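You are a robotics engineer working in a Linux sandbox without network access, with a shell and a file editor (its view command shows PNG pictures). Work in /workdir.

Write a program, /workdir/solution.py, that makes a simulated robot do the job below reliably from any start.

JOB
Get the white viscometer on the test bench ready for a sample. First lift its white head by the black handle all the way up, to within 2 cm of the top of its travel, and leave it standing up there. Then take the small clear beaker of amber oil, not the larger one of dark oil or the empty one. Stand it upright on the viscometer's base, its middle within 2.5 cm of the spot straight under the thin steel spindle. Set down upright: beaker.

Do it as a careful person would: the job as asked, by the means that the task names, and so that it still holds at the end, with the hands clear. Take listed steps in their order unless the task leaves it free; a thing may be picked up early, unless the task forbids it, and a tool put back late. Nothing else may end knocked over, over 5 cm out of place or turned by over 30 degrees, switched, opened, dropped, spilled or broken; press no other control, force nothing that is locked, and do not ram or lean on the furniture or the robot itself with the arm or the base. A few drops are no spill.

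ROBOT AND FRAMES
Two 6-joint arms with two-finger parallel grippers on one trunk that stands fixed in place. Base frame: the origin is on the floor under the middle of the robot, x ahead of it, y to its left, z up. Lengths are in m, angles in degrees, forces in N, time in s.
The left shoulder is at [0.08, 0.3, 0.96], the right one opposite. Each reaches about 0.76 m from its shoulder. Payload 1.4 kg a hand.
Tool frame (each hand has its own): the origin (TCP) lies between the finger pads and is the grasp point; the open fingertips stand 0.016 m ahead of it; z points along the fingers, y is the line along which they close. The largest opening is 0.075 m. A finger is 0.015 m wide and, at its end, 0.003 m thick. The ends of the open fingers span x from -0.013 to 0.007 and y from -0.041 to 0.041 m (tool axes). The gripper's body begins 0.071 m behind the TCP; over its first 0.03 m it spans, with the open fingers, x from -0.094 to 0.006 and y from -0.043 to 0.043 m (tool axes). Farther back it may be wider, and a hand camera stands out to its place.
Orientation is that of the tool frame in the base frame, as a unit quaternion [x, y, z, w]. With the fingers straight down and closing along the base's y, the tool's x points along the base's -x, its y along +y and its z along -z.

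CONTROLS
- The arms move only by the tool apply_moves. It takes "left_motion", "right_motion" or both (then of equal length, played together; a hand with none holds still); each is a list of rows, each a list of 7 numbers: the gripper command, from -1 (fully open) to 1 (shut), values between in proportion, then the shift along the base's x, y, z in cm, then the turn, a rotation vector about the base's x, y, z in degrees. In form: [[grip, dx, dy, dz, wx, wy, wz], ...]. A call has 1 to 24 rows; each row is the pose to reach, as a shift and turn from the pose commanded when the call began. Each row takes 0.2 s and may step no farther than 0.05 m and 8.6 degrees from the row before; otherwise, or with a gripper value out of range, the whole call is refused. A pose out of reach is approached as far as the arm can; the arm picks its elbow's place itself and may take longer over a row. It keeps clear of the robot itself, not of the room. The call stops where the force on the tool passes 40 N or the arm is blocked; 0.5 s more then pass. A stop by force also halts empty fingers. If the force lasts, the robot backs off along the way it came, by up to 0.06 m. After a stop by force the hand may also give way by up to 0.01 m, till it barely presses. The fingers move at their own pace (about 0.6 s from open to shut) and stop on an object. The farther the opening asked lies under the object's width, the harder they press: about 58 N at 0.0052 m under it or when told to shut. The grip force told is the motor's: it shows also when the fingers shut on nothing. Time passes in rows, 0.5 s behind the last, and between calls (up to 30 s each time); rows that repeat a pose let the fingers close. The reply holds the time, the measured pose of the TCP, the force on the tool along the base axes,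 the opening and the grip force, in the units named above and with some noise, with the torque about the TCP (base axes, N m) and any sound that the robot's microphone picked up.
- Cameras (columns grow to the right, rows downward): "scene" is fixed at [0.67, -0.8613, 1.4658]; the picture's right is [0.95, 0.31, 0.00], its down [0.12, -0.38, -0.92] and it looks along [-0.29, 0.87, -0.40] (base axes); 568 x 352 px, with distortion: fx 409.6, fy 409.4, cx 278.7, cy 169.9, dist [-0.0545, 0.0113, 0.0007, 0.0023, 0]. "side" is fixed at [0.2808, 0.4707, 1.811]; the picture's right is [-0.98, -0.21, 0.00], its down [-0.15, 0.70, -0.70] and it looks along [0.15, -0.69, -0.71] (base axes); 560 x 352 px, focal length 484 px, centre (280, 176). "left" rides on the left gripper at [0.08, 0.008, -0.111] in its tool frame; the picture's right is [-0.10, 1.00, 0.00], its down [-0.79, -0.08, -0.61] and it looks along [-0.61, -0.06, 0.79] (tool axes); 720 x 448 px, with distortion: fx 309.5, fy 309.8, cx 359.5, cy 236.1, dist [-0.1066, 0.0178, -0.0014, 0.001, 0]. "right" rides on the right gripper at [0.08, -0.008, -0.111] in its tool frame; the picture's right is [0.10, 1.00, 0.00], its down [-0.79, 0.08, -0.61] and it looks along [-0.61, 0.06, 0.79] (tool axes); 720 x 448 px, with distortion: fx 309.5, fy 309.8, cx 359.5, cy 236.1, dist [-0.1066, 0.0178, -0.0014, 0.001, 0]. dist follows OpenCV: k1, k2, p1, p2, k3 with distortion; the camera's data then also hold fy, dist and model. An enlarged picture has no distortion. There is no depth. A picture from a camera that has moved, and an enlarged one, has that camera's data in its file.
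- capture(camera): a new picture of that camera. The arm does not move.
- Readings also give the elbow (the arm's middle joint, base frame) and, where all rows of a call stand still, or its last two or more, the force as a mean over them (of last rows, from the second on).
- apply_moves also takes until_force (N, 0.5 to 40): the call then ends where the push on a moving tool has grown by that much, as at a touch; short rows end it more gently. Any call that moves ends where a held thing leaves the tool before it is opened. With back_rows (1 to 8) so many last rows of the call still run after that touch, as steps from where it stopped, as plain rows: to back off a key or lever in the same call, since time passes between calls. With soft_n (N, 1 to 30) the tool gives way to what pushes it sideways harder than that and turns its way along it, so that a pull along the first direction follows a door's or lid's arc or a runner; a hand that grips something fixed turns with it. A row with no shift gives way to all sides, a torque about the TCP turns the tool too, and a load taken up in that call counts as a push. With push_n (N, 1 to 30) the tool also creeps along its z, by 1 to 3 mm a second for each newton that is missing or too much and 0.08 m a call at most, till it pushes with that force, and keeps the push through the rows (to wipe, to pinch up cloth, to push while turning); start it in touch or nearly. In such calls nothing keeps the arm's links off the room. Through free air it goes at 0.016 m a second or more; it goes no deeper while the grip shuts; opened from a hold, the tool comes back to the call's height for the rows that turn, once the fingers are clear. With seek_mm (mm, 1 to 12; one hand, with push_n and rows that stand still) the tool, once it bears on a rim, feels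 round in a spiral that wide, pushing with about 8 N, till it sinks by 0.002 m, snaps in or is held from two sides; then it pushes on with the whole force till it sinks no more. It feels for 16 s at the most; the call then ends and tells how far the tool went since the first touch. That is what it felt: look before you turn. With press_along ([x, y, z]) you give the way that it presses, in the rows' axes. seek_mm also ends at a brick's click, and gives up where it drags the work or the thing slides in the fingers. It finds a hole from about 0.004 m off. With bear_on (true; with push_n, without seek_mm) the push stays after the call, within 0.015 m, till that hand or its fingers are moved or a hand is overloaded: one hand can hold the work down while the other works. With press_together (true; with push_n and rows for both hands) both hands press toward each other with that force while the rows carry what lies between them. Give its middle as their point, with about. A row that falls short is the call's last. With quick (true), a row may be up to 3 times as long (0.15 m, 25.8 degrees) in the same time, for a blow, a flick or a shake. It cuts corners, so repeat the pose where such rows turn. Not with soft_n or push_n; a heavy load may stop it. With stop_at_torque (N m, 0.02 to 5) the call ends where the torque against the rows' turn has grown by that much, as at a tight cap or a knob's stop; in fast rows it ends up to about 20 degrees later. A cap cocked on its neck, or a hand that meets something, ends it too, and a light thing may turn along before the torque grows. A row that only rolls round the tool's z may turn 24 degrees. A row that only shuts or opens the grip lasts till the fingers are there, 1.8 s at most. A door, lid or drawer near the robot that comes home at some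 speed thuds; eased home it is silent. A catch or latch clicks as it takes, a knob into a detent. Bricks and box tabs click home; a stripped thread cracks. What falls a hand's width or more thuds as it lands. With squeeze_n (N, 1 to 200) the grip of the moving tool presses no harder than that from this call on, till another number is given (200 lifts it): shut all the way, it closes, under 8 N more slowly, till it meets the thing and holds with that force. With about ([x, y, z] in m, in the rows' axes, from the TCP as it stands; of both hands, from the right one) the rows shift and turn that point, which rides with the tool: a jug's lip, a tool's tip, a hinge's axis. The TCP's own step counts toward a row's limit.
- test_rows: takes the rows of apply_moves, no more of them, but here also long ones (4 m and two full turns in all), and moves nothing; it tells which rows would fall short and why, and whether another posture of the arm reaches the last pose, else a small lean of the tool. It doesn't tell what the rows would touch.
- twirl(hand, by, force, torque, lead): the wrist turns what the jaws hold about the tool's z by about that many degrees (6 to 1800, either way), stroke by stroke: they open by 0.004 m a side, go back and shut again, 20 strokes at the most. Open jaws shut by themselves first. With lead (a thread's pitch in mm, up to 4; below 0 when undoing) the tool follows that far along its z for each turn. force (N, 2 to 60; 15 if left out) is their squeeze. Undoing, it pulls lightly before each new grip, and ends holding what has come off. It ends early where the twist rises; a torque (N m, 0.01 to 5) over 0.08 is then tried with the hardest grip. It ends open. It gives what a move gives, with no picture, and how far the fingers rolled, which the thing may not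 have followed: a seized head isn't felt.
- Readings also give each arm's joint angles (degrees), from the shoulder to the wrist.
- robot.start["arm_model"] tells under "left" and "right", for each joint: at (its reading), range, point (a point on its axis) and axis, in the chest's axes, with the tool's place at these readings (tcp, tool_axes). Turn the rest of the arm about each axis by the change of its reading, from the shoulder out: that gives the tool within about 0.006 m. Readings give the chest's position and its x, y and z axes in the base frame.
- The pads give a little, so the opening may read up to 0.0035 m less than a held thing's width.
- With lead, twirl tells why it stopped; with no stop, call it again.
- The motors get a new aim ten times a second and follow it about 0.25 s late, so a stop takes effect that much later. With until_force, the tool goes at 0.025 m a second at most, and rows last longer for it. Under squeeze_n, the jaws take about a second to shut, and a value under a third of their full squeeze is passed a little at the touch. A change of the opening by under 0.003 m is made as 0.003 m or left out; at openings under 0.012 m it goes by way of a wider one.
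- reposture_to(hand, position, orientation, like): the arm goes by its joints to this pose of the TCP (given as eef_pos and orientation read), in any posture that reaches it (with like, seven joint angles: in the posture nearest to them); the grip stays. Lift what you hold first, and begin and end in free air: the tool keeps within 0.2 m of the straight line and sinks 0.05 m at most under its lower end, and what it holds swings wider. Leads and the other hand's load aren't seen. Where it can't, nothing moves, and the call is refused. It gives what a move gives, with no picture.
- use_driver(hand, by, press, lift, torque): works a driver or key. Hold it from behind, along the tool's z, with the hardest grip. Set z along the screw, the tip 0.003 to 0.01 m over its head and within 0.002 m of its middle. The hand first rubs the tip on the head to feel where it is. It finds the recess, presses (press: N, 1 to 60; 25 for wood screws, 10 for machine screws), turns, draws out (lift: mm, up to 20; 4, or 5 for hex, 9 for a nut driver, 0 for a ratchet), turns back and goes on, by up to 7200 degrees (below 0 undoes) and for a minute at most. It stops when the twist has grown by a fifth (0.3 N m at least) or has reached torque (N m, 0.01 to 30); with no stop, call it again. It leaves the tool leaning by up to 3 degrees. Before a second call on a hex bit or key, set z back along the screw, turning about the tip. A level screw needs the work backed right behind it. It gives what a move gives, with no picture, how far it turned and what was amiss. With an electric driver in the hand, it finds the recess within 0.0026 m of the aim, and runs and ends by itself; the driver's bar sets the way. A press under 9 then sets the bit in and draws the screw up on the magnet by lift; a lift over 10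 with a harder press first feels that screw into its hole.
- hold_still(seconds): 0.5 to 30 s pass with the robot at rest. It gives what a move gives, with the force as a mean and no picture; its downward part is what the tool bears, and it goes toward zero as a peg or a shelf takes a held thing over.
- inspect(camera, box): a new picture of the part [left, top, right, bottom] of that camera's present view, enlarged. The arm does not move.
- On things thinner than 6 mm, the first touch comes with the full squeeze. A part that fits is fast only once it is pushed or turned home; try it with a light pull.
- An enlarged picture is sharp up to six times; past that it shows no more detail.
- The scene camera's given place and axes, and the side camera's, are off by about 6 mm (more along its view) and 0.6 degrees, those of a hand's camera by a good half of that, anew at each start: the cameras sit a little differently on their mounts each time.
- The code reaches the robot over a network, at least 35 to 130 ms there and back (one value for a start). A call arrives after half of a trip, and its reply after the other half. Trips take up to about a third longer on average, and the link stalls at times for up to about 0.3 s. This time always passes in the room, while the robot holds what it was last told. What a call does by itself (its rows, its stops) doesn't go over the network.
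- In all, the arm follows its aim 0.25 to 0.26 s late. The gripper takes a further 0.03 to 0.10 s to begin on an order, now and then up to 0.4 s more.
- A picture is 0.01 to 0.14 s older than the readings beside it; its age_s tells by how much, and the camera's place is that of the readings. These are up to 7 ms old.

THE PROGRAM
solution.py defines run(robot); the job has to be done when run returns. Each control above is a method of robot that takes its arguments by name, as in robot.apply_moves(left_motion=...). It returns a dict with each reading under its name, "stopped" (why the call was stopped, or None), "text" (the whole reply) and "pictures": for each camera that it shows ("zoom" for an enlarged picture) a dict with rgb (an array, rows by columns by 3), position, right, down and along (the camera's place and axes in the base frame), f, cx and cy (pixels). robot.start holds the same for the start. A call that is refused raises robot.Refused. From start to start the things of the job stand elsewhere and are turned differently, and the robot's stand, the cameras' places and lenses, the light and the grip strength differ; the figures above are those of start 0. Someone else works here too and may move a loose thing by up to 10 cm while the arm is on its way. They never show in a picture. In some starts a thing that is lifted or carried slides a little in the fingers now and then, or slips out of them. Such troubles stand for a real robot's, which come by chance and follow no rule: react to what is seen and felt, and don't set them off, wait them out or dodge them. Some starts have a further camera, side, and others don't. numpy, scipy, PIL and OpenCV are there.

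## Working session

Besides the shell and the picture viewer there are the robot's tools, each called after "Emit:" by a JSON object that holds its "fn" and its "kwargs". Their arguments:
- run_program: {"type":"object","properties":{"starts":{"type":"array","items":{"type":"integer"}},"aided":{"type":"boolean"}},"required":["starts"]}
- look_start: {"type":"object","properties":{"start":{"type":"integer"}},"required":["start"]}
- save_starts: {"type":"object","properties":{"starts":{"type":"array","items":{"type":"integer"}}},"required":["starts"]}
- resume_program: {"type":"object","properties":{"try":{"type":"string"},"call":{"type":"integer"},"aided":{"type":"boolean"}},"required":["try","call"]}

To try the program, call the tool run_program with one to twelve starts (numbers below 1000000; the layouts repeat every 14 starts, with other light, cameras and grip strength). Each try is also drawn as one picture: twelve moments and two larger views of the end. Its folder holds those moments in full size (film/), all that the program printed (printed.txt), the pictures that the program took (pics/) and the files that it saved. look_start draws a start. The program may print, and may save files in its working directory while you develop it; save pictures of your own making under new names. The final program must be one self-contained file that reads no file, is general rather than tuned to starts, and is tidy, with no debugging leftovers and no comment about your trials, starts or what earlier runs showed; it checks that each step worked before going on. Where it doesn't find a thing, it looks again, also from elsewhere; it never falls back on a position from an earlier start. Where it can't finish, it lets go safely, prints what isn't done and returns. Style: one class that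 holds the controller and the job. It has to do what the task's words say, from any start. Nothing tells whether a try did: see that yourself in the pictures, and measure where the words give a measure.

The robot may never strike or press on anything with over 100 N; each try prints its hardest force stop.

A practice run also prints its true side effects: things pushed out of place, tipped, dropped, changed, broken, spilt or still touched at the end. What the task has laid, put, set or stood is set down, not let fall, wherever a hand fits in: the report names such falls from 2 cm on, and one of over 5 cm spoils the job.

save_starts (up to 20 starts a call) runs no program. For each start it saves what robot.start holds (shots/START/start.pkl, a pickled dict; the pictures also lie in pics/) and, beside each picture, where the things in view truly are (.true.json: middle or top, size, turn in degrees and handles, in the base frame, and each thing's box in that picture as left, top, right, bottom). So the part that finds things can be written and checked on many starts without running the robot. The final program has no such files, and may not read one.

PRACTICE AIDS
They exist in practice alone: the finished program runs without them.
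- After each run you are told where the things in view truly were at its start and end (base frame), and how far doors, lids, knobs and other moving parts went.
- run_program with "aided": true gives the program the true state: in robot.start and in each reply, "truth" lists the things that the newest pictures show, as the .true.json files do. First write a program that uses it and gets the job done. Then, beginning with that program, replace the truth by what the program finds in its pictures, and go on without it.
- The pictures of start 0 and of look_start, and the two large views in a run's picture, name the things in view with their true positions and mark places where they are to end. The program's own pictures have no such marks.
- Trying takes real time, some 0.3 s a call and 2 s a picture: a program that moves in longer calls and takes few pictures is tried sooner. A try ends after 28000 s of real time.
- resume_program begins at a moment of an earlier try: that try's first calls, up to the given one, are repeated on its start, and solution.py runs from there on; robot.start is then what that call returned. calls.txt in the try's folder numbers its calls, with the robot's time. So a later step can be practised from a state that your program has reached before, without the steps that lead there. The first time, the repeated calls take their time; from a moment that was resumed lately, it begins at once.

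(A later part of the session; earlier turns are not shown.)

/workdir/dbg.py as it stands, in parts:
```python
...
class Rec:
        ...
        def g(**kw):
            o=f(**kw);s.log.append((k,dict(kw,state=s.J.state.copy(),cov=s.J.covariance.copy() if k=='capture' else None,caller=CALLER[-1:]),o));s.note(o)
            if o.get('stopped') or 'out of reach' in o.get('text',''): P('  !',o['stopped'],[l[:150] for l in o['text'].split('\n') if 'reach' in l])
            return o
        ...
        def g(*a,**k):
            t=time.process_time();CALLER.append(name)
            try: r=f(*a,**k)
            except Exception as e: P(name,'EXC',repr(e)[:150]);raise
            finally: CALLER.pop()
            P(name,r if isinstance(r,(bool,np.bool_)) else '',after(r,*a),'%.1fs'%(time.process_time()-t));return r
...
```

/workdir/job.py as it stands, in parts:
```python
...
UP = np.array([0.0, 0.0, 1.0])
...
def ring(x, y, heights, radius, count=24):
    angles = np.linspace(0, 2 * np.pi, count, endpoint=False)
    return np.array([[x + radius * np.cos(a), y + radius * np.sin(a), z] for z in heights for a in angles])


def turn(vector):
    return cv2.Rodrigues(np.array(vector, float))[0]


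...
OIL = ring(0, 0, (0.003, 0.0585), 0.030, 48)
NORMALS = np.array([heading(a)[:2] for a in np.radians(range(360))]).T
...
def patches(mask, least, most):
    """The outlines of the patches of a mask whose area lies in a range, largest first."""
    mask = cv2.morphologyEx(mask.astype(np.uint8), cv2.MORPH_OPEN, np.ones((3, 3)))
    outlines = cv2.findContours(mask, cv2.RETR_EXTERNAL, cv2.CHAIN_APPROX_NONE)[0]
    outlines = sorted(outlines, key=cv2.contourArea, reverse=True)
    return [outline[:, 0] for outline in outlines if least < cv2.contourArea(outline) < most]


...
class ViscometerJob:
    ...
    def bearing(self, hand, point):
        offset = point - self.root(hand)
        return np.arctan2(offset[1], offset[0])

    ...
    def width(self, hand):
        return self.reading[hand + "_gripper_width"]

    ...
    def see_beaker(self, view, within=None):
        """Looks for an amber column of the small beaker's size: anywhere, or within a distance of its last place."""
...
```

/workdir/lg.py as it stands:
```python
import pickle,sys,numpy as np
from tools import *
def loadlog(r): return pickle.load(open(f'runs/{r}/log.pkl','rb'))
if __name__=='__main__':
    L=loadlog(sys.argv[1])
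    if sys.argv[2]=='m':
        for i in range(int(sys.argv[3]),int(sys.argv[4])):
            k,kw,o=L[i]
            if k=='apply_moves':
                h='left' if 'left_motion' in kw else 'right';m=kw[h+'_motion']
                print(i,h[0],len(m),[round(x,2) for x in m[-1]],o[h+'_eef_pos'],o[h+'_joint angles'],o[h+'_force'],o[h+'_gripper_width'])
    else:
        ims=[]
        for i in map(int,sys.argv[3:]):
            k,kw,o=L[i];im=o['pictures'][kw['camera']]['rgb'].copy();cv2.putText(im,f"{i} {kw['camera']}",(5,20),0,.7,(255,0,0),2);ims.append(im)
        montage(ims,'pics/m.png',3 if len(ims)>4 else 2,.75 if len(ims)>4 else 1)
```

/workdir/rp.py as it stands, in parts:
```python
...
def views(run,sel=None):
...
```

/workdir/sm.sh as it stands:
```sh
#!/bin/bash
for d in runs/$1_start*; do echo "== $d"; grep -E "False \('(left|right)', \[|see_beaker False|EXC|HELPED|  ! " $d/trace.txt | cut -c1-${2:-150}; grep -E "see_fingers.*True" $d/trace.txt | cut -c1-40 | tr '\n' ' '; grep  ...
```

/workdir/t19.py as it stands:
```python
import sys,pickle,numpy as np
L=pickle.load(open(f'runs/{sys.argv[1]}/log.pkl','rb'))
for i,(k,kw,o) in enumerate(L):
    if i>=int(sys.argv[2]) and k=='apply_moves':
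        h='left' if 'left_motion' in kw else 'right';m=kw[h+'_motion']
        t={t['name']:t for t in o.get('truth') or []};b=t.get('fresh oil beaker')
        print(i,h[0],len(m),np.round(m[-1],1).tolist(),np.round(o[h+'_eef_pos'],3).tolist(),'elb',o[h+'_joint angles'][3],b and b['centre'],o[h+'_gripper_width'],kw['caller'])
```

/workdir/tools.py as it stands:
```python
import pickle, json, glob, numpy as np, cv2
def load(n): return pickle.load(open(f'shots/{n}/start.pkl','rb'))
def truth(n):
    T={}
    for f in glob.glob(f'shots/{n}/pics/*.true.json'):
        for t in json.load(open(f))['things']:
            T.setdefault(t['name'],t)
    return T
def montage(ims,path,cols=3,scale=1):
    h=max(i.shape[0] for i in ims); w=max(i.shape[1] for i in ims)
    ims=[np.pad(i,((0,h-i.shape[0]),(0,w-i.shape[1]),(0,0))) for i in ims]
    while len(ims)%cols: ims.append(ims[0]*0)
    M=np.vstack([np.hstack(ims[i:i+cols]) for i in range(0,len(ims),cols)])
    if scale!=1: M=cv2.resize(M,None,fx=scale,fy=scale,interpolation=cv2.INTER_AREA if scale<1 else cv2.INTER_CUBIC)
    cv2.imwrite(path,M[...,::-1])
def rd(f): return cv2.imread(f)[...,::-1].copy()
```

```bash
cd /workdir; ./sm.sh 013 | grep -v "see_fingers  ('.*False"; python3 t19.py 013_start108 14; grep -v "see_fingers  ('.*False" runs/013_start108/trace.txt | cut -c1-140 | tail -42
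```

```text
== runs/013_start100
3 see_viscometer False ('left', [10, 200, 0], 'yaw 0.0 lift 0', [0.0, 0.0, 0.0, 0.0, 0.0, 0.0]) 1.0s
8 see_fingers  ('right', True, [1, 0, -2 18:104>104 38:15>15 
== runs/013_start101
25 see_fingers  ('left', True, [9, -1, 0 17:103>105 39:15>19 
== runs/013_start102
7 see_fingers  ('right', True, [1, 1, -1 17:104>104 38:15>8 
== runs/013_start103
26 see_fingers  ('left', True, [2, 5, 0, 18:103>105 41:15>15 
== runs/013_start104
25 see_fingers  ('right', True, [6, -3,  19:103>105 39:15>9 
== runs/013_start105
21 see_fingers  ('right', True, [-5, -1, 17:104>105 37:15>12 
== runs/013_start106
23 see_fingers  ('right', True, [6, -3,  17:103>105 39:15>12 
== runs/013_start107
9 see_fingers  ('right', True, [-1, -1,  17:103>105 38:15>8 
== runs/013_start108
5 see_viscometer False ('left', [-140, 50, 0], 'yaw 0.0 lift 0', [0.0, 0.0, 0.0, 0.0, 0.0, 0.0]) 0.9s
8 see_viscometer False ('right', [-140, 50, 0], 'yaw 0.0 lift 0', [0.0, 0.0, 0.0, 0.0, 0.0, 0.0]) 1.4s
47   ! stopped in row 3 (right hand): the held thing left the tool; the commanded pose is now the measured one []
47 carry EXC RuntimeError('stopped in row 3 (right hand): the held thing left the tool; the commanded pose is now the measured one')
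82   ! None ['right hand out of reach, approached as far as the arm can: row 1 (row 1: the arm is stretched; short by 0.0 m and 3.0 degrees)']
8 see_fingers  ('right', True, [0, -1, 3 11 see_fingers  ('left', True, [0, 1, -6 24:103>105 45:15>8 70:15>4 
== runs/013_start109
24 see_beaker False None 0.3s
30 see_fingers  ('left', True, [0, 3, 0, 18:103>106 42:15>20 
15 r 21 [-1.0, 5.2, 6.2, -2.0, 90.1, -7.9, -41.6] [0.536, -0.077, 1.11] elb 121.6 [0.617, -0.05, 0.905] 0.0751 ['lift_head']
17 r 2 [-0.5, 0.0, 0.0, 0.0, 0.0, 0.0, 0.0] [0.536, -0.077, 1.111] elb 121.8 [0.617, -0.05, 0.905] 0.0551 ['lift_head']
18 r 3 [-0.5, 6.3, 1.8, -3.6, 1.5, 0.4, -1.1] [0.594, -0.058, 1.074] elb 110.4 [0.617, -0.05, 0.905] 0.0551 ['lift_head']
19 r 1 [-0.5, 0.3, -0.1, 0.1, 0.1, -0.3, -0.2] [0.598, -0.058, 1.073] elb 109.8 [0.617, -0.05, 0.905] 0.0551 ['lift_head']
21 r 6 [-0.5, 6.2, 1.0, -0.2, -0.3, -0.7, -0.2] [0.659, -0.05, 1.074] elb 91.8 [0.617, -0.05, 0.905] 0.0551 ['lift_head']
22 r 1 [-0.5, 0.0, 0.2, -0.3, -0.4, 0.4, 0.3] [0.659, -0.049, 1.071] elb 91.7 [0.617, -0.05, 0.905] 0.0551 ['lift_head']
23 r 2 [1.0, 0.0, 0.0, 0.0, 0.0, 0.0, 0.0] [0.66, -0.049, 1.07] elb 91.3 [0.617, -0.05, 0.905] 0.009 ['lift_head']
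24 r 24 [1.0, -0.0, -0.0, 10.3, 0.0, -0.0, -0.0] [0.662, -0.048, 1.175] elb 74.1 [0.617, -0.05, 0.905] 0.0087 ['stroke']
25 r 2 [-1.0, 0.0, 0.0, 0.0, 0.0, 0.0, 0.0] [0.662, -0.048, 1.175] elb 74.5 [0.617, -0.05, 0.905] 0.0748 ['let_go']
26 r 10 [-1.0, -9.7, -2.2, 0.9, 0.0, 0.0, 0.0] [0.57, -0.07, 1.171] elb 102.6 [0.617, -0.05, 0.905] 0.0748 ['let_go']
27 r 21 [-1.0, -9.2, -7.3, -3.3, -90.6, 3.7, 40.0] [0.474, -0.143, 1.144] elb 66.5 [0.617, -0.05, 0.905] 0.0748 []
29 r 7 [-1.0, -18.6, -1.7, -1.8, -5.3, 8.8, 9.6] [0.29, -0.158, 1.127] elb 89.8 [0.617, -0.05, 0.905] 0.0748 []
31 r 6 [-1.0, 15.2, 3.4, -5.2, 0.4, -0.2, -6.1] [0.439, -0.127, 1.072] elb 79.8 [0.617, -0.05, 0.905] 0.0748 ['pick_up']
33 r 6 [-1.0, 6.8, 3.1, -7.6, 10.6, -23.0, -0.7] [0.509, -0.095, 1.006] elb 113.0 [0.617, -0.05, 0.905] 0.0748 ['pick_up']
34 r 1 [-1.0, -0.2, -0.0, -0.7, -0.3, 0.7, 0.2] [0.507, -0.096, 0.996] elb 113.9 [0.617, -0.05, 0.905] 0.0748 ['pick_up']
36 r 4 [-1.0, 3.8, 2.0, -4.8, 4.1, -9.1, 0.4] [0.544, -0.076, 0.95] elb 119.9 [0.617, -0.05, 0.905] 0.0748 ['pick_up']
38 r 4 [-1.0, 3.3, 1.5, -0.7, -0.1, 0.4, 0.2] [0.575, -0.062, 0.94] elb 111.1 [0.617, -0.05, 0.905] 0.0748 ['pick_up']
39 r 1 [-1.0, 0.2, 0.1, 0.2, -0.0, 0.1, -0.1] [0.577, -0.06, 0.942] elb 109.8 [0.617, -0.05, 0.905] 0.0748 ['pick_up']
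41 r 4 [-1.0, 3.3, 1.4, -0.2, 0.2, -0.3, -0.2] [0.61, -0.046, 0.939] elb 99.5 [0.617, -0.05, 0.905] 0.0748 ['pick_up']
43 r 2 [1.0, 0.0, 0.0, 0.0, 0.0, 0.0, 0.0] [0.61, -0.046, 0.939] elb 99.5 [0.617, -0.05, 0.905] 0.0661 ['pick_up']
45 r 6 [1.0, 0.9, 0.4, 5.3, 2.6, -5.7, 0.0] [0.613, -0.045, 0.947] elb 97.9 [0.619, -0.049, 0.909] 0.0661 ['stroke']
47 r 3 [1.0, 0.1, 0.0, 2.4, -0.1, -0.1, -0.1] [0.62, -0.042, 0.995] elb 94.3 [0.616, -0.046, 0.912] 0.0299 ['carry']
48 r 2 [-1.0, 0.0, 0.0, 0.0, 0.0, 0.0, 0.0] [0.62, -0.042, 0.996] elb 94.3 [0.616, -0.046, 0.912] 0.0751 ['let_go']
49 r 9 [-1.0, -8.8, -3.9, 2.8, 0.0, 0.0, 0.0] [0.534, -0.08, 1.02] elb 117.2 [0.616, -0.046, 0.912] 0.0751 ['let_go']
50 r 1 [-1.0, -1.8, -0.8, 1.8, 0.0, 0.0, 0.0] [0.519, -0.088, 1.045] elb 118.8 [0.616, -0.046, 0.912] 0.0751 ['let_go']
51 r 8 [-1.0, -4.2, -5.6, 9.1, -11.8, 28.2, -3.9] [0.471, -0.143, 1.134] elb 69.0 [0.616, -0.046, 0.912] 0.0751 []
53 r 3 [-1.0, -1.5, 2.8, -5.9, -3.4, 8.3, 4.1] [0.461, -0.119, 1.079] elb 72.6 [0.616, -0.046, 0.912] 0.0751 ['pick_up']
55 r 6 [-1.0, 5.5, 3.3, -8.2, 10.4, -22.2, 1.1] [0.515, -0.086, 1.0] elb 110.4 [0.616, -0.046, 0.912] 0.0751 ['pick_up']
57 r 4 [-1.0, 3.6, 1.5, -4.6, 4.7, -9.3, 0.0] [0.55, -0.069, 0.954] elb 116.8 [0.616, -0.046, 0.912] 0.0751 ['pick_up']
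59 r 3 [-1.0, 2.2, 0.7, -0.6, -0.0, 0.1, -0.6] [0.571, -0.062, 0.944] elb 111.7 [0.616, -0.046, 0.912] 0.0751 ['pick_up']
60 r 1 [-1.0, 0.1, -0.0, 0.3, -0.1, 0.0, -0.2] [0.571, -0.061, 0.944] elb 111.0 [0.616, -0.046, 0.912] 0.0751 ['pick_up']
61 r 1 [-1.0, 0.1, -0.1, 0.4, 0.3, -0.6, -0.1] [0.572, -0.062, 0.945] elb 111.0 [0.616, -0.046, 0.912] 0.0751 ['pick_up']
62 r 1 [-1.0, 0.0, -0.0, 0.2, 0.1, -0.3, 0.0] [0.572, -0.062, 0.945] elb 111.0 [0.616, -0.046, 0.912] 0.0751 ['pick_up']
64 r 4 [-1.0, 3.2, 1.4, 0.0, 0.1, -0.4, -0.1] [0.605, -0.047, 0.955] elb 101.0 [0.621, -0.046, 0.913] 0.0751 ['pick_up']
65 r 1 [-1.0, -0.0, -0.1, -0.8, -0.5, 1.0, -0.1] [0.605, -0.047, 0.95] elb 100.9 [0.621, -0.046, 0.913] 0.0751 ['pick_up']
66 r 1 [-1.0, -0.0, -0.1, -0.4, -0.3, 0.4, -0.4] [0.604, -0.048, 0.947] elb 100.8 [0.621, -0.046, 0.913] 0.0751 ['pick_up']
68 r 2 [1.0, 0.0, 0.0, 0.0, 0.0, 0.0, 0.0] [0.607, -0.05, 0.949] elb 100.7 [0.619, -0.048, 0.916] 0.0653 ['pick_up']
70 r 6 [1.0, 0.9, 0.4, 5.3, 2.6, -5.7, 0.0] [0.607, -0.049, 0.953] elb 99.7 [0.619, -0.049, 0.917] 0.065 ['stroke']
72 r 2 [1.0, 0.1, -0.0, 1.6, 0.3, 0.1, 0.5] [0.609, -0.049, 0.971] elb 97.4 [0.621, -0.048, 0.935] 0.065 ['carry']
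74 r 6 [1.0, 4.0, -0.0, -0.3, 0.1, 0.5, -3.8] [0.648, -0.047, 0.985] elb 85.1 [0.66, -0.045, 0.95] 0.065 ['carry']
75 r 2 [1.0, 0.1, -0.2, -1.3, -0.5, 1.2, -0.8] [0.648, -0.049, 0.972] elb 85.0 [0.66, -0.047, 0.936] 0.065 ['carry']
77 r 7 [1.0, 4.2, -0.1, -0.7, 0.3, 0.3, -4.3] [0.69, -0.05, 0.963] elb 70.2 [0.702, -0.049, 0.928] 0.065 ['carry']
79 r 11 [1.0, 4.2, 0.1, 0.2, 0.4, 0.2, -4.0] [0.734, -0.05, 0.965] elb 46.8 [0.744, -0.048, 0.929] 0.065 ['carry']
81 r 11 [1.0, -0.8, -0.2, -4.1, -1.8, 4.6, 0.4] [0.737, -0.048, 0.962] elb 46.7 [0.747, -0.048, 0.928] 0.065 ['set_down']
82 r 2 [-1.0, 0.0, 0.0, 0.0, 0.0, 0.0, 0.0] [0.736, -0.048, 0.963] elb 46.8 [0.757, -0.048, 0.921] 0.0751 ['let_go']
83 r 15 [-1.0, -9.3, -1.9, 3.2, 0.0, 0.0, 0.0] [0.641, -0.071, 0.965] elb 90.5 [0.757, -0.048, 0.921] 0.0751 ['let_go']
84 r 3 [-1.0, -1.8, -0.4, 7.3, 0.0, 0.0, 0.0] [0.623, -0.073, 1.037] elb 86.9 [0.757, -0.048, 0.921] 0.0751 ['let_go']
85 r 7 [-1.0, -14.5, -7.1, 9.8, -7.6, 25.4, 8.0] [0.479, -0.146, 1.142] elb 64.3 [0.757, -0.048, 0.921] 0.0751 []
87 r 10 [-1.0, -20.6, -18.3, -3.7, -3.3, 13.7, -19.7] [0.274, -0.328, 1.113] elb 96.8 [0.757, -0.048, 0.921] 0.0751 []
28 see_viscometer True ('right', [-7, -8, 0], 'yaw -0.8 lift 0', [-0.6, 0.6, -0.2, 3.3, 0.8, 0.7]) 0.1s
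28 see_handle True ('right', [-7, -7, 1], 'yaw -0.8 lift 104', [-0.5, 0.5, -0.2, 3.3, 0.9, 0.6]) 0.2s
30 see_beaker True ('right', [-9, -6, 0], 'rel', [337, -64, -259], 'tilt 34.6', 'w', 0.0748, 'r0.93') 0.7s
32 see_viscometer True ('right', [-7, -7, 0], 'yaw -0.8 lift 104', [-0.5, 0.6, -0.3, 3.3, 0.7, 0.5]) 0.1s
32 see_beaker True ('right', [-5, -5, -1], 'rel', [197, -2, -205], 'tilt 34.7', 'w', 0.0748, 'r0.94') 0.8s
35 see_beaker True ('right', [-7, -3, -1], 'rel', [118, 3, -124], 'tilt 60.0', 'w', 0.0748, 'r0.94') 0.8s
37 see_beaker True ('right', [-11, -5, 0], 'rel', [70, 0, -74], 'tilt 70.4', 'w', 0.0748, 'r0.97') 0.6s
40 see_beaker True ('right', [-10, -5, 0], 'rel', [35, -1, -66], 'tilt 69.7', 'w', 0.0748, 'r0.97') 0.4s
42 see_beaker True ('right', [-9, -5, 0], 'rel', [-1, 0, -64], 'tilt 70.1', 'w', 0.0748, 'r0.98') 0.5s
44 see_beaker True ('right', [-9, -5, 0], 'rel', [-1, -1, -64], 'tilt 70.1', 'w', 0.0661, 'r0.98') 0.4s
45 stroke  (15, 8, [0.8, -0.7, -5.0], 0.0661) 0.0s
46 see_beaker True ('right', [-8, -5, 3], 'rel', [0, -1, -64], 'tilt 70.0', 'w', 0.0661, 'r0.98') 0.3s
46 pick_up  ('right',) 4.6s
46 placing  ([-4, -1, 0], np.float64(11.6)) 0.0s
47   ! stopped in row 3 (right hand): the held thing left the tool; the commanded pose is now the measured one []
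47 carry EXC RuntimeError('stopped in row 3 (right hand): the held thing left the tool; the commanded pose is now the measured one')
50 let_go  ('right',) 0.0s
52 see_viscometer True ('right', [-7, -7, 0], 'yaw -0.8 lift 104', [-0.4, 0.6, -0.3, 3.4, 0.6, 0.7]) 0.1s
52 see_handle True ('right', [-7, -7, 0], 'yaw -0.7 lift 104', [-0.2, 0.5, -0.4, 3.4, 0.9, 0.5]) 0.2s
52 see_beaker True ('right', [4, 2, -8], 'rel', [184, 44, -264], 'tilt 44.0', 'w', 0.0751, 'r0.84') 0.7s
54 see_viscometer True ('right', [-7, -7, 0], 'yaw -0.7 lift 105', [-0.3, 0.5, -0.4, 3.5, 1.3, 0.7]) 0.1s
54 see_beaker True ('right', [4, 1, -8], 'rel', [187, 12, -211], 'tilt 35.5', 'w', 0.0751, 'r0.88') 0.6s
56 see_beaker True ('right', [0, -1, -1], 'rel', [115, -1, -121], 'tilt 59.6', 'w', 0.0751, 'r0.92') 0.9s
58 see_beaker True ('right', [-15, -9, 0], 'rel', [57, -4, -72], 'tilt 70.1', 'w', 0.0751, 'r0.89') 0.5s
63 see_beaker True ('right', [-15, -10, 0], 'rel', [34, -1, -64], 'tilt 69.6', 'w', 0.0751, 'r0.89') 0.5s
67 see_beaker True ('right', [-11, -10, -1], 'rel', [6, -4, -65], 'tilt 70.2', 'w', 0.0751, 'r0.87') 0.6s
69 see_beaker True ('right', [-13, -9, 0], 'rel', [2, 0, -64], 'tilt 70.7', 'w', 0.0653, 'r0.90') 0.6s
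70 stroke  (15, 4, [-1.8, -0.5, -5.5], 0.065) 0.0s
71 see_beaker True ('right', [-12, -8, 2], 'rel', [2, -1, -63], 'tilt 69.9', 'w', 0.065, 'r0.91') 0.3s
71 pick_up  ('right',) 4.8s
71 placing  ([-4, -1, 0], np.float64(11.6)) 0.0s
73 see_beaker True ('right', [-12, -9, 3], 'rel', [2, -1, -63], 'tilt 70.3', 'w', 0.065, 'r0.91') 0.3s
76 see_beaker True ('right', [-12, -10, 2], 'rel', [2, -1, -64], 'tilt 70.1', 'w', 0.065, 'r0.90') 0.3s
78 see_beaker True ('right', [-13, -10, 1], 'rel', [1, 0, -64], 'tilt 70.0', 'w', 0.065, 'r0.90') 0.2s
80 see_beaker True ('right', [-12, -10, 1], 'rel', [2, 0, -64], 'tilt 70.3', 'w', 0.065, 'r0.88') 0.3s
80 carry  ('right',) 1.5s
81 set_down  ('right',) 0.0s
82   ! None ['right hand out of reach, approached as far as the arm can: row 1 (row 1: the arm is stretched; short by 0.0 m and 3.0 degrees)
84 let_go  ('right',) 0.0s
86 see_viscometer True ('right', [-7, -7, 0], 'yaw -0.7 lift 105', [-0.2, 0.5, -0.3, 3.5, 1.0, 0.7]) 0.1s
86 see_handle True ('right', [-7, -7, 0], 'yaw -0.7 lift 105', [-0.0, 0.5, -0.3, 3.5, 1.2, 0.6]) 0.2s
86 see_beaker True ('right', [-8, -8, -1], 'rel', [295, -4, -256], 'tilt 44.1', 'w', 0.0751, 'r0.93') 0.5s
```

View /workdir/runs/013_start108/film.png

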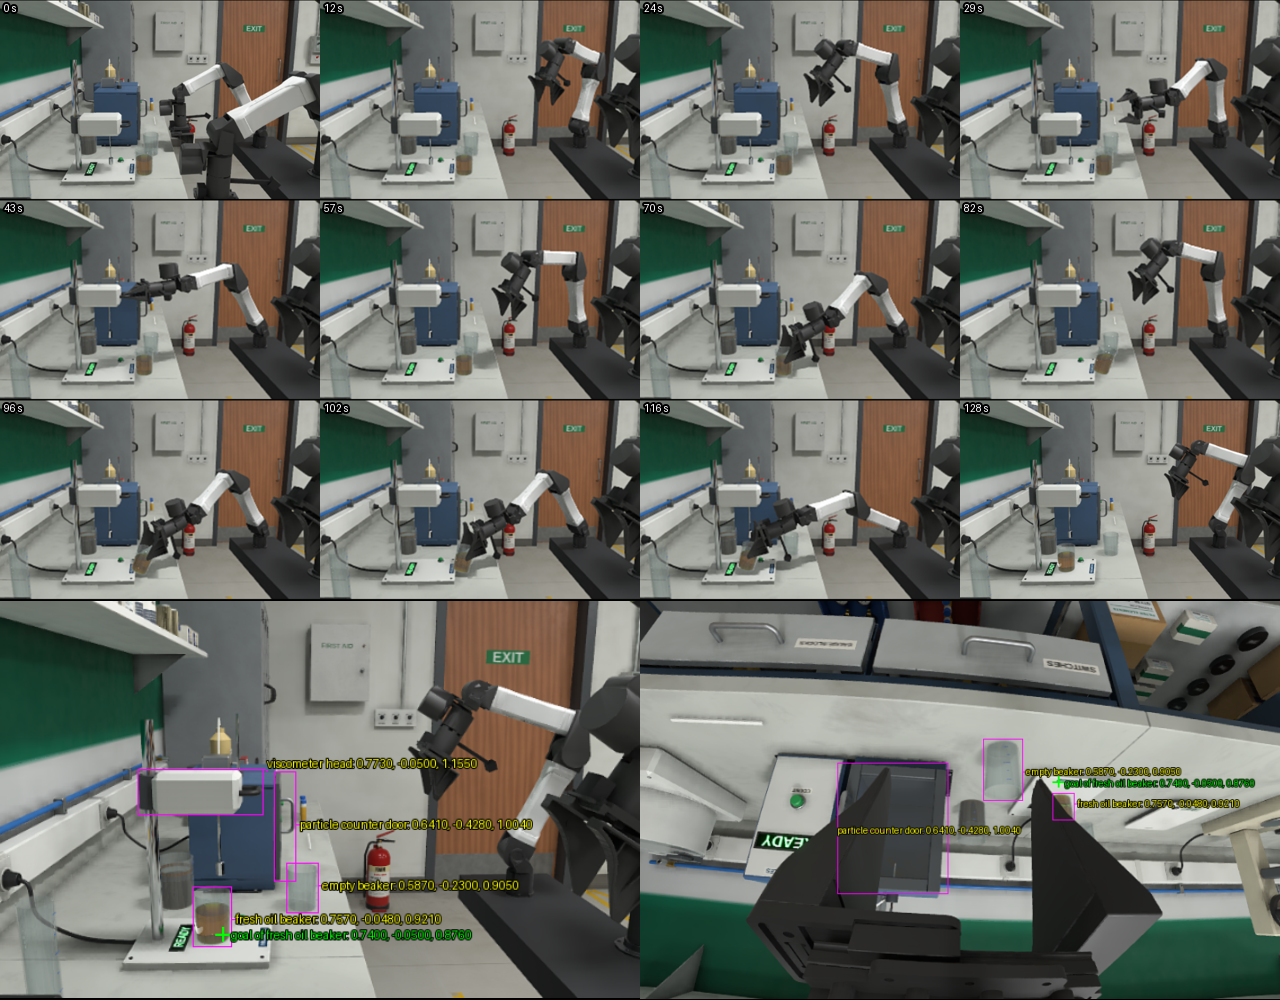

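```bash
cd /workdir; python3 lg.py 013_start108 p 42 52 54 56 58 67; python3 - <<'E'
import pickle
L=pickle.load(open('/workdir/runs/013_start108/log.pkl','rb'))
for i in (42,52,67,80,86):
    print([t for t in L[i][2]['truth'] if t['name']=='fresh oil beaker'])
print(L[47][2]['text'][:900])
E
```

```text
[{'name': 'fresh oil beaker', 'centre': [0.617, -0.05, 0.905], 'size': [0.068, 0.066, 0.09], 'yaw': 89.0, 'tilt': 0, 'foot_top_z': [0.86, 0.95]}]
[{'name': 'fresh oil beaker', 'centre': [0.616, -0.046, 0.912], 'size': [0.068, 0.066, 0.09], 'yaw': 62.0, 'tilt': 18, 'foot_top_z': [0.855, 0.969]}]
[{'name': 'fresh oil beaker', 'centre': [0.621, -0.046, 0.913], 'size': [0.068, 0.066, 0.09], 'yaw': 44.0, 'tilt': 21, 'foot_top_z': [0.854, 0.972]}]
[{'name': 'fresh oil beaker', 'centre': [0.744, -0.048, 0.929], 'size': [0.068, 0.066, 0.09], 'yaw': 38.0, 'tilt': 16, 'foot_top_z': [0.873, 0.984]}]
[{'name': 'fresh oil beaker', 'centre': [0.757, -0.048, 0.921], 'size': [0.068, 0.066, 0.09], 'yaw': 32.0, 'tilt': 0, 'foot_top_z': [0.876, 0.966]}]
time: 75.6
left_eef_pos: [0.2626, 0.318, 1.098]
left_orientation: [-0.017, 0.965, -0.023, 0.262]
left_force: [0.0, 0.3, -1.2]
left_wrist_torque: [0.02, 0.02, -0.03]
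left_gripper_width: 0.0751
left_grip_force: 0.0
left_joint angles: [-9.4, -25.7, 0.0, 98.5, 77.4, 83.2, -5.7]
left_elbow: [-0.0329, 0.284, 1.198]
right_eef_pos: [0.6202, -0.0419, 0.995]
right_orientation: [-0.171, 0.761, 0.136, 0.61]
right_force: [-4.2, -2.3, -0.9]
right_wrist_torque: [-0.03, -0.01, -0.02]
right_gripper_width: 0.0299
right_grip_force: 0.0
right_joint angles: [24.6, 31.6, 0.0, 94.3, -23.2, 89.4, -0.3]
right_elbow: [0.2041, -0.234, 1.185]
right joints allow a turn about the tool's z of: [110.0, -110.0]
chest position: [-0.0001, -0.0001, 0.9601]
chest axes: [[1.0, 0.0, 0.0], [0.0, 1.0, 0.0], [0.0, 0.0, 1.0]]
stopped in row 3 (right hand): the held thing left the tool; the commanded pose is now the measured one
```

View /workdir/pics/m.png

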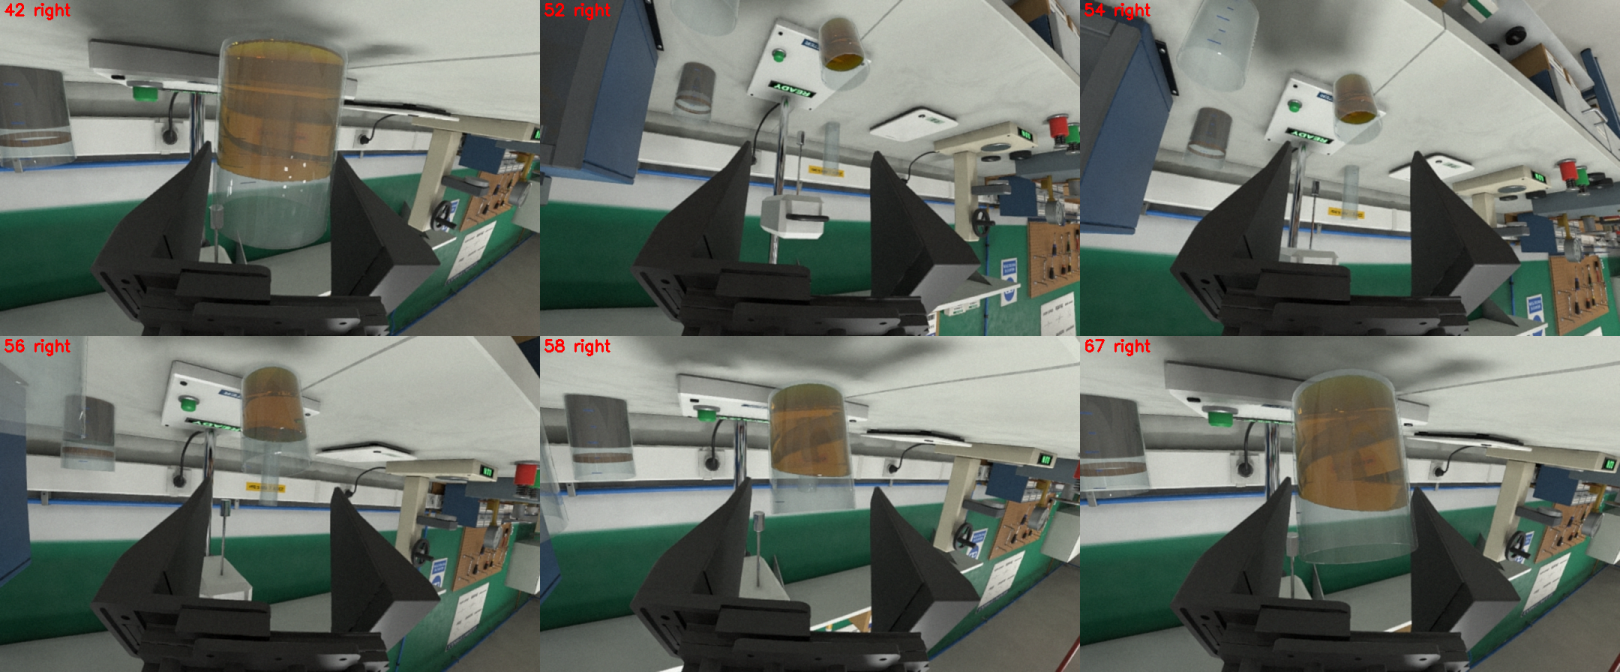

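```bash
cd /workdir; cat > t20.py <<'E'
import sys,time
from rp import *
def fit5(to_pixels, edge, foot, height, spread, lean=np.zeros(2), ls=0.3):
    along = edge[::len(edge) // 150 + 1] @ NORMALS + 1
    def misfit(p, slack):
        pts=OIL@turn([p[3],p[4],0]).T+p[:3]
        outside = (along - (to_pixels(pts) @ NORMALS).max(axis=0)).max(axis=1)
        damped = np.sign(outside) * slack * np.sqrt(np.log1p((outside / slack) ** 2))
        return np.r_[damped * np.sqrt(8 / len(along)), (pts[:,2].min()-.003 - height) / spread, p[3:]/ls]
    p=np.r_[foot,lean]
    for slack in (5, 1.5):
        f = least_squares(misfit, p, args=(slack,), x_scale=[0.01]*3+[.2,.2], max_nfev=30);p=f.x
    return p,f.cost
for run in sys.argv[1:]:
    L=pickle.load(open(f'runs/{run}/log.pkl','rb'))
    tr={int(l.split()[0]) for l in open(f'runs/{run}/trace.txt') if ' see_beaker True' in l}
    out=[]
    for i,J,v,T,kw in views(run,tr):
        t=T.get('fresh oil beaker')
        if not t: continue
        J.state=v.after
        held=J.width(v.hand)<.07
        J.beaker=np.array(t['centre'])-[0,0,.045]+(J.state[:3]-np.array([x for x in L[0][2]['truth'] if x['name']=='viscometer pad'][0]['top']))
        J.hold=0 if held else None
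        got=[]
        import job
        real=job.fit_oil
        def spy(tp,edge,foot,h,s):
            r=real(tp,edge,foot,h,s);got.append((tp,edge,r,h,s));return r
        job.fit_oil=spy
        ok=J.see_beaker(v,.04);job.fit_oil=real
        if not ok: out.append('%d:--'%i);continue
        tp,edge,r,h,s=[g for g in got if g[2] is J.beaker][0]
        p,c=fit5(tp,edge,r,h,s);_,c0=fit5(tp,edge,r,h,s,ls=1e-3)
        out.append('%d:%d>%.0f(%.0f/%.0f)'%(i,t['tilt'],np.degrees(np.hypot(*p[3:])),c,c0))
    print(run,' '.join(out),flush=True)
E
(python3 t20.py 013_start108 013_start100 013_start101 013_start102 013_start103 &  python3 t20.py 013_start104 013_start105 013_start106 013_start107 013_start109; wait)
```

```text
013_start104 25:0>5(1/2) 27:0>1(2/2) 29:0>2(6/6) 31:0>2(3/3) 34:0>4(3/3) 36:0>5(14/15) 38:0>4(14/15) 40:0>4(16/17) 42:0>2(14/16) 47:0>5(7/8) 50:0>4(3/4) 52:0>4(4/4) 54:0>5(2/4) 56:0>5(5/7) 62:0>1(2/2)
013_start108 30:0>0(1/1) 32:0>0(1/1) 35:0>1(6/6) 37:0>3(2/3) 40:0>5(2/4) 42:0>4(2/4) 44:0>5(2/5) 46:0>5(2/4) 52:18>11(9/11) 54:18>8(6/8) 56:18>10(7/10) 58:18>19(7/13) 63:18>8(14/15) 67:21>13(16/19) 69:16>2(13/14) 71:15>4(12/13) 73:16>9(13/14) 76:16>2(13/13) 78:15>8(12/14) 80:16>9(16/17) 86:0>0(1/1)
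013_start105 23:0>0(3/3) 25:0>0(3/3) 27:0>2(4/5) 29:0>4(3/3) 32:0>4(3/4) 34:0>4(5/7) 36:0>6(5/6) 38:0>6(5/7) 39:0>6(5/7) 42:0>4(2/4) 44:0>5(2/4) 46:0>4(2/4) 48:1>5(2/4) 50:0>6(4/7) 56:0>0(2/2)
013_start100 24:0>0(1/2) 26:0>0(5/5) 28:0>4(6/7) 30:0>3(15/15) 33:0>5(16/17) 35:0>4(5/7) 37:0>4(22/23) 39:0>2(22/22) 40:0>4(22/22) 43:0>5(4/6) 45:0>5(11/12) 47:1>5(3/5) 49:2>5(4/6) 51:1>6(4/6) 53:2>6(10/12) 55:2>7(16/18) 61:0>9(4/4)
013_start101 23:0>0(3/3) 25:0>0(3/3) 27:0>3(5/6) 29:0>0(3/3) 33:0>3(4/5) 36:0>5(4/4) 38:0>5(4/5) 40:1>6(5/7) 42:0>5(4/5) 44:1>5(5/6) 46:1>5(3/5) 48:1>5(3/4) 51:0>4(3/4) 53:1>3(2/3) 59:0>1(2/2)
013_start106 23:0>6(1/1) 25:0>0(3/3) 28:0>2(6/6) 30:0>2(3/3) 32:0>3(14/15) 36:0>5(12/14) 38:0>3(11/12) 40:0>5(11/13) 41:0>5(12/14) 45:0>5(5/7) 48:0>5(3/4) 50:1>5(3/5) 52:1>5(4/6) 54:0>6(9/10) 60:0>0(2/2)
013_start102 23:0>7(1/2) 25:0>0(3/3) 27:0>3(5/5) 29:0>11(17/17) 32:0>4(14/15) 35:0>5(10/12) 37:0>5(10/12) 39:0>5(11/12) 41:0>5(11/13) 44:1>5(9/11) 46:1>6(4/6) 48:1>7(4/6) 50:4>7(6/8) 53:5>4(9/10) 55:5>8(13/14) 61:0>1(2/2)
013_start107 23:0>8(1/2) 25:0>1(5/5) 28:0>5(6/7) 30:0>2(3/3) 33:0>5(3/3) 35:0>5(3/5) 37:0>3(4/6) 39:0>4(4/6) 41:0>2(18/18) 44:3>5(12/14) 46:3>8(7/8) 48:3>6(6/7) 51:4>7(7/8) 53:4>5(10/10) 59:0>8(4/4)
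013_start103 24:0>0(3/3) 26:0>0(6/6) 28:0>3(5/6) 30:0>2(2/2) 33:0>3(2/3) 38:0>4(2/4) 40:0>5(2/4) 42:1>6(4/6) 44:1>4(2/3) 46:2>3(2/3) 48:1>4(3/4) 50:1>4(2/3) 52:1>3(2/4) 54:1>3(3/4) 56:1>4(2/4) 62:0>1(2/2)
013_start109 27:0>4(1/2) 30:0>0(5/5) 32:0>8(6/8) 34:0>2(3/3) 37:0>3(3/4) 39:0>5(3/4) 41:0>5(3/5) 43:2>6(3/6) 46:0>5(3/5) 49:1>5(3/4) 51:1>5(6/9) 53:1>4(4/6) 55:1>5(3/4) 57:1>5(2/4) 59:1>5(3/4) 61:1>5(2/5) 67:0>10(4/4)
```

```bash
cd /workdir; cat > t21.py <<'E'
import sys
from rp import *
ims=[]
for run,sel in (('013_start108',(42,46,67,71,76,80)),('013_start102',(37,53,55)),('013_start100',(37,45,55))):
    for i,J,v,T,kw in views(run,sel):
        im=v.rgb.copy()
        hidden = (v.maps["light"] < 0.4) & (np.abs(v.maps["amber"]) < 0.06)
        for th,col in ((.055,(255,0,0)),(.09,(0,0,255))):
            for o in patches((v.maps['amber']>th)&~hidden,2000,1.5e5)[:1]: cv2.polylines(im,[o],True,col,1)
        im=cv2.resize(im[20:350,230:520],None,fx=1.3,fy=1.3);cv2.putText(im,f'{run[-3:]} {i}',(5,20),0,.7,(255,0,0),2);ims.append(im)
montage(ims,'pics/m.png',4,1)
E
python3 t21.py
```

```text
(no output)
```

View /workdir/pics/m.png

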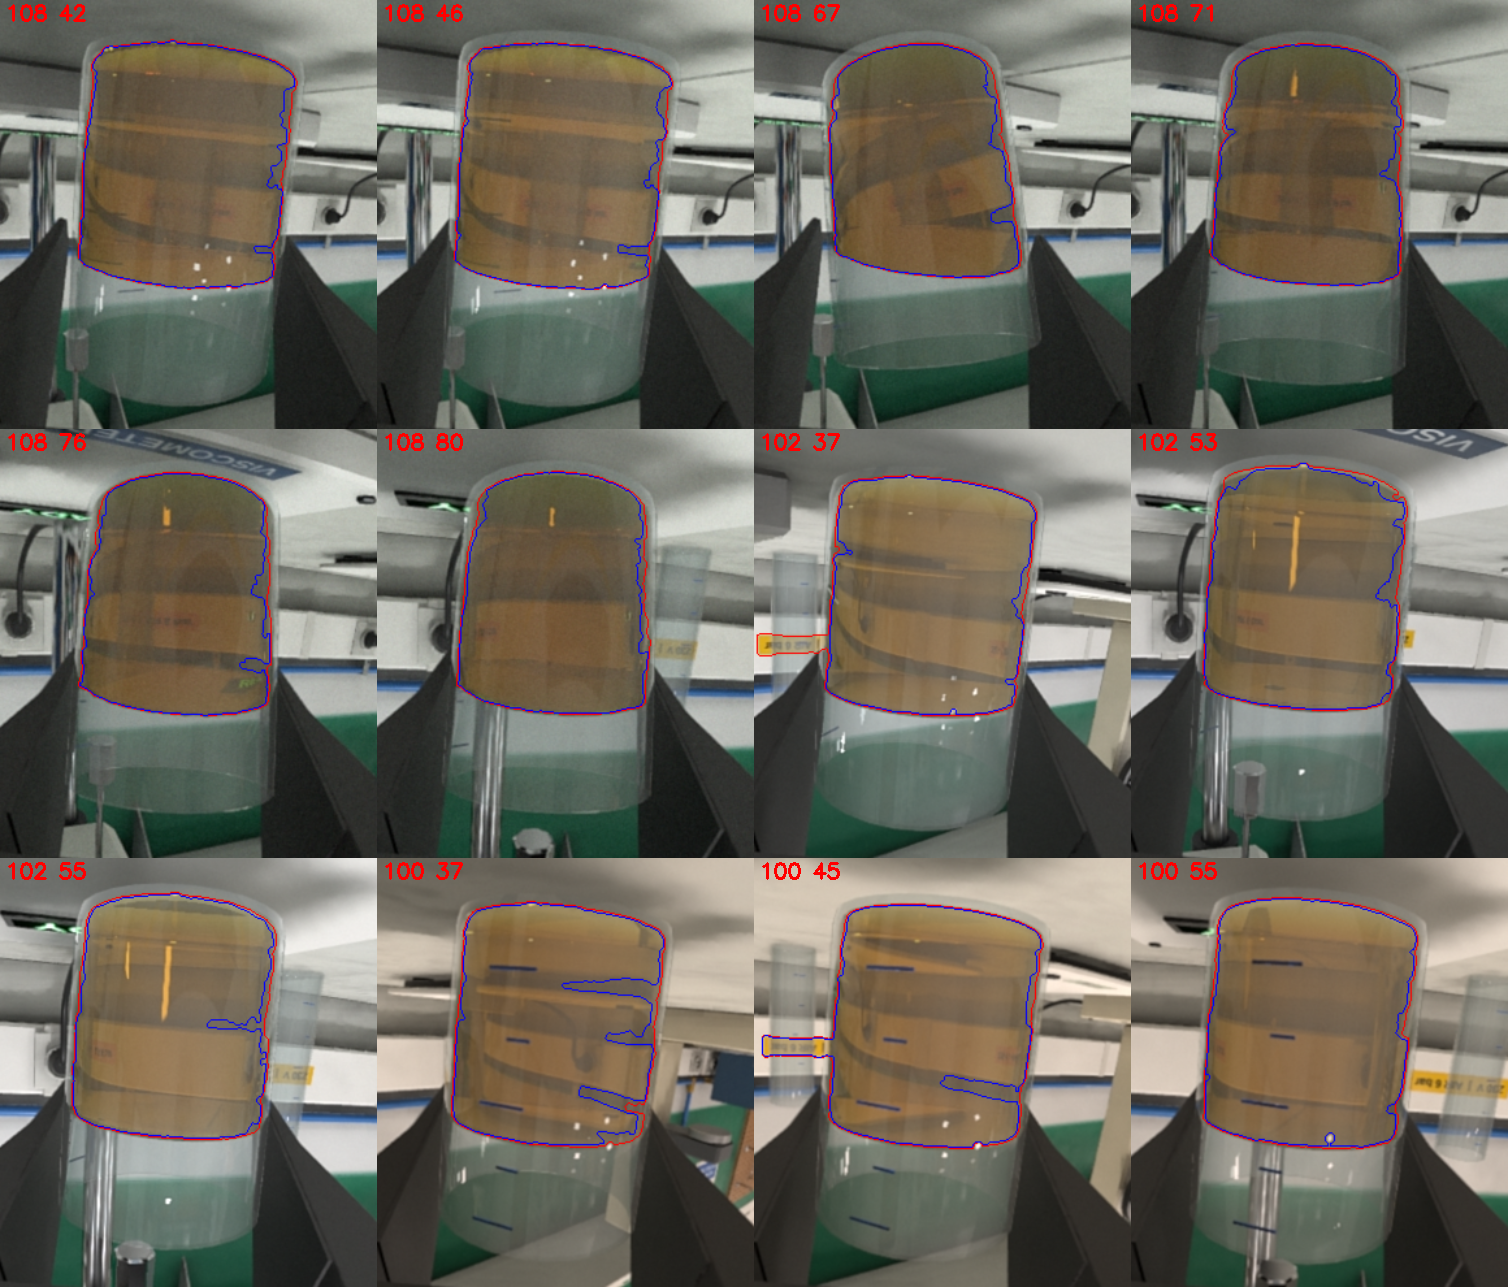

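```bash
cd /workdir; python3 - <<'E'
s=open('t20.py').read()
s=s.replace("pts=OIL@turn([p[3],p[4],0]).T+p[:3]","pts=oil(p[:3],p[3:])")
s=s.replace("def fit5(","""def oil(foot,lean):
    Rm=turn([lean[0],lean[1],0]);b=ring(0,0,(0.003,),0.03,48)@Rm.T;a=Rm[:,2]
    return foot+np.vstack([b,b+np.outer(.0585-b[:,2]/a[2],a)])
def fit5(""")
s=s.replace("out.append('%d:%d>%.0f(%.0f/%.0f)'%(i,t['tilt'],np.degrees(np.hypot(*p[3:])),c,c0))","""az=J.bearing(v.hand,r);l=np.degrees(np.r_[p[3:],0]@turn(az*UP))
        out.append('%d:%d>%.0f,%.0f(%.0f/%.0f)'%(i,t['tilt'],l[1],l[0],c,c0))""")
open('t20.py','w').write(s)
E
(python3 t20.py 013_start108 013_start100 013_start101 &  python3 t20.py 013_start102 013_start107 013_start109; wait)
```

```text
013_start102 23:0>-0,-0(2/2) 25:0>-12,1(2/3) 27:0>-0,0(6/5) 29:0>-3,0(16/17) 32:0>-2,0(14/15) 35:0>-2,1(11/12) 37:0>-2,-0(11/12) 39:0>-2,-0(11/12) 41:0>-2,-0(12/13) 44:1>-4,-0(9/11) 46:1>-4,-0(3/6) 48:1>-4,-0(3/6) 50:4>-7,-0(5/8) 53:5>-8,-1(5/10) 55:5>-8,-2(9/14) 61:0>-12,1(1/2)
013_start108 30:0>-2,-0(0/1) 32:0>-0,0(1/1) 35:0>-0,0(6/6) 37:0>-2,0(2/3) 40:0>-1,-0(3/4) 42:0>-2,0(4/4) 44:0>-2,0(4/5) 46:0>-2,0(3/4) 52:18>-14,-9(7/11) 54:18>-12,-8(5/8) 56:18>-19,-8(3/10) 58:18>-23,-7(3/13) 63:18>-20,-8(4/15) 67:21>-22,-10(6/19) 69:16>-21,-1(5/14) 71:15>-17,-1(5/13) 73:16>-21,-1(5/14) 76:16>-21,-2(5/13) 78:15>-19,-2(7/14) 80:16>-21,-3(11/17) 86:0>-1,0(1/1)
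013_start107 23:0>-0,-0(2/2) 25:0>-13,-0(4/5) 28:0>0,0(7/7) 30:0>-4,0(2/3) 33:0>-4,0(2/3) 35:0>-4,1(3/5) 37:0>-4,1(4/6) 39:0>-4,1(4/6) 41:0>-7,1(15/18) 44:3>-4,0(11/14) 46:3>-7,1(4/8) 48:3>-7,1(3/7) 51:4>-9,1(4/8) 53:4>-9,-0(5/10) 59:0>-16,2(4/4)
013_start100 24:0>-8,1(1/2) 26:0>-11,-0(5/5) 28:0>-1,1(7/7) 30:0>-6,1(13/15) 33:0>-5,0(15/17) 35:0>-3,1(4/7) 37:0>-5,1(20/23) 39:0>-6,1(20/22) 40:0>-7,1(20/22) 43:0>-3,1(4/6) 45:0>-3,1(11/12) 47:1>-3,1(3/5) 49:2>-4,1(3/6) 51:1>-4,1(4/6) 53:2>-5,-1(9/12) 55:2>-5,-0(16/18) 61:0>-16,-0(3/4)
013_start109 27:0>-8,1(1/2) 30:0>-6,0(5/5) 32:0>1,-2(9/8) 34:0>-3,-1(2/3) 37:0>-2,-0(2/4) 39:0>-3,-0(3/4) 41:0>-3,1(4/5) 43:2>-5,-0(4/6) 46:0>-4,-0(3/5) 49:1>-2,1(3/4) 51:1>-3,1(7/9) 53:1>-4,2(4/6) 55:1>-2,0(3/4) 57:1>-2,0(3/4) 59:1>-3,1(3/4) 61:1>-2,0(4/5) 67:0>-16,-1(4/4)
013_start101 23:0>-0,0(3/3) 25:0>-7,0(2/3) 27:0>0,-0(6/6) 29:0>-4,0(1/3) 33:0>-4,0(3/5) 36:0>-4,-0(3/4) 38:0>-3,1(2/5) 40:1>-5,-0(2/7) 42:0>-4,-0(2/5) 44:1>-4,1(3/6) 46:1>-3,0(2/5) 48:1>-3,1(2/4) 51:0>-3,1(3/4) 53:1>-1,-0(3/3) 59:0>-14,-0(2/2)
```

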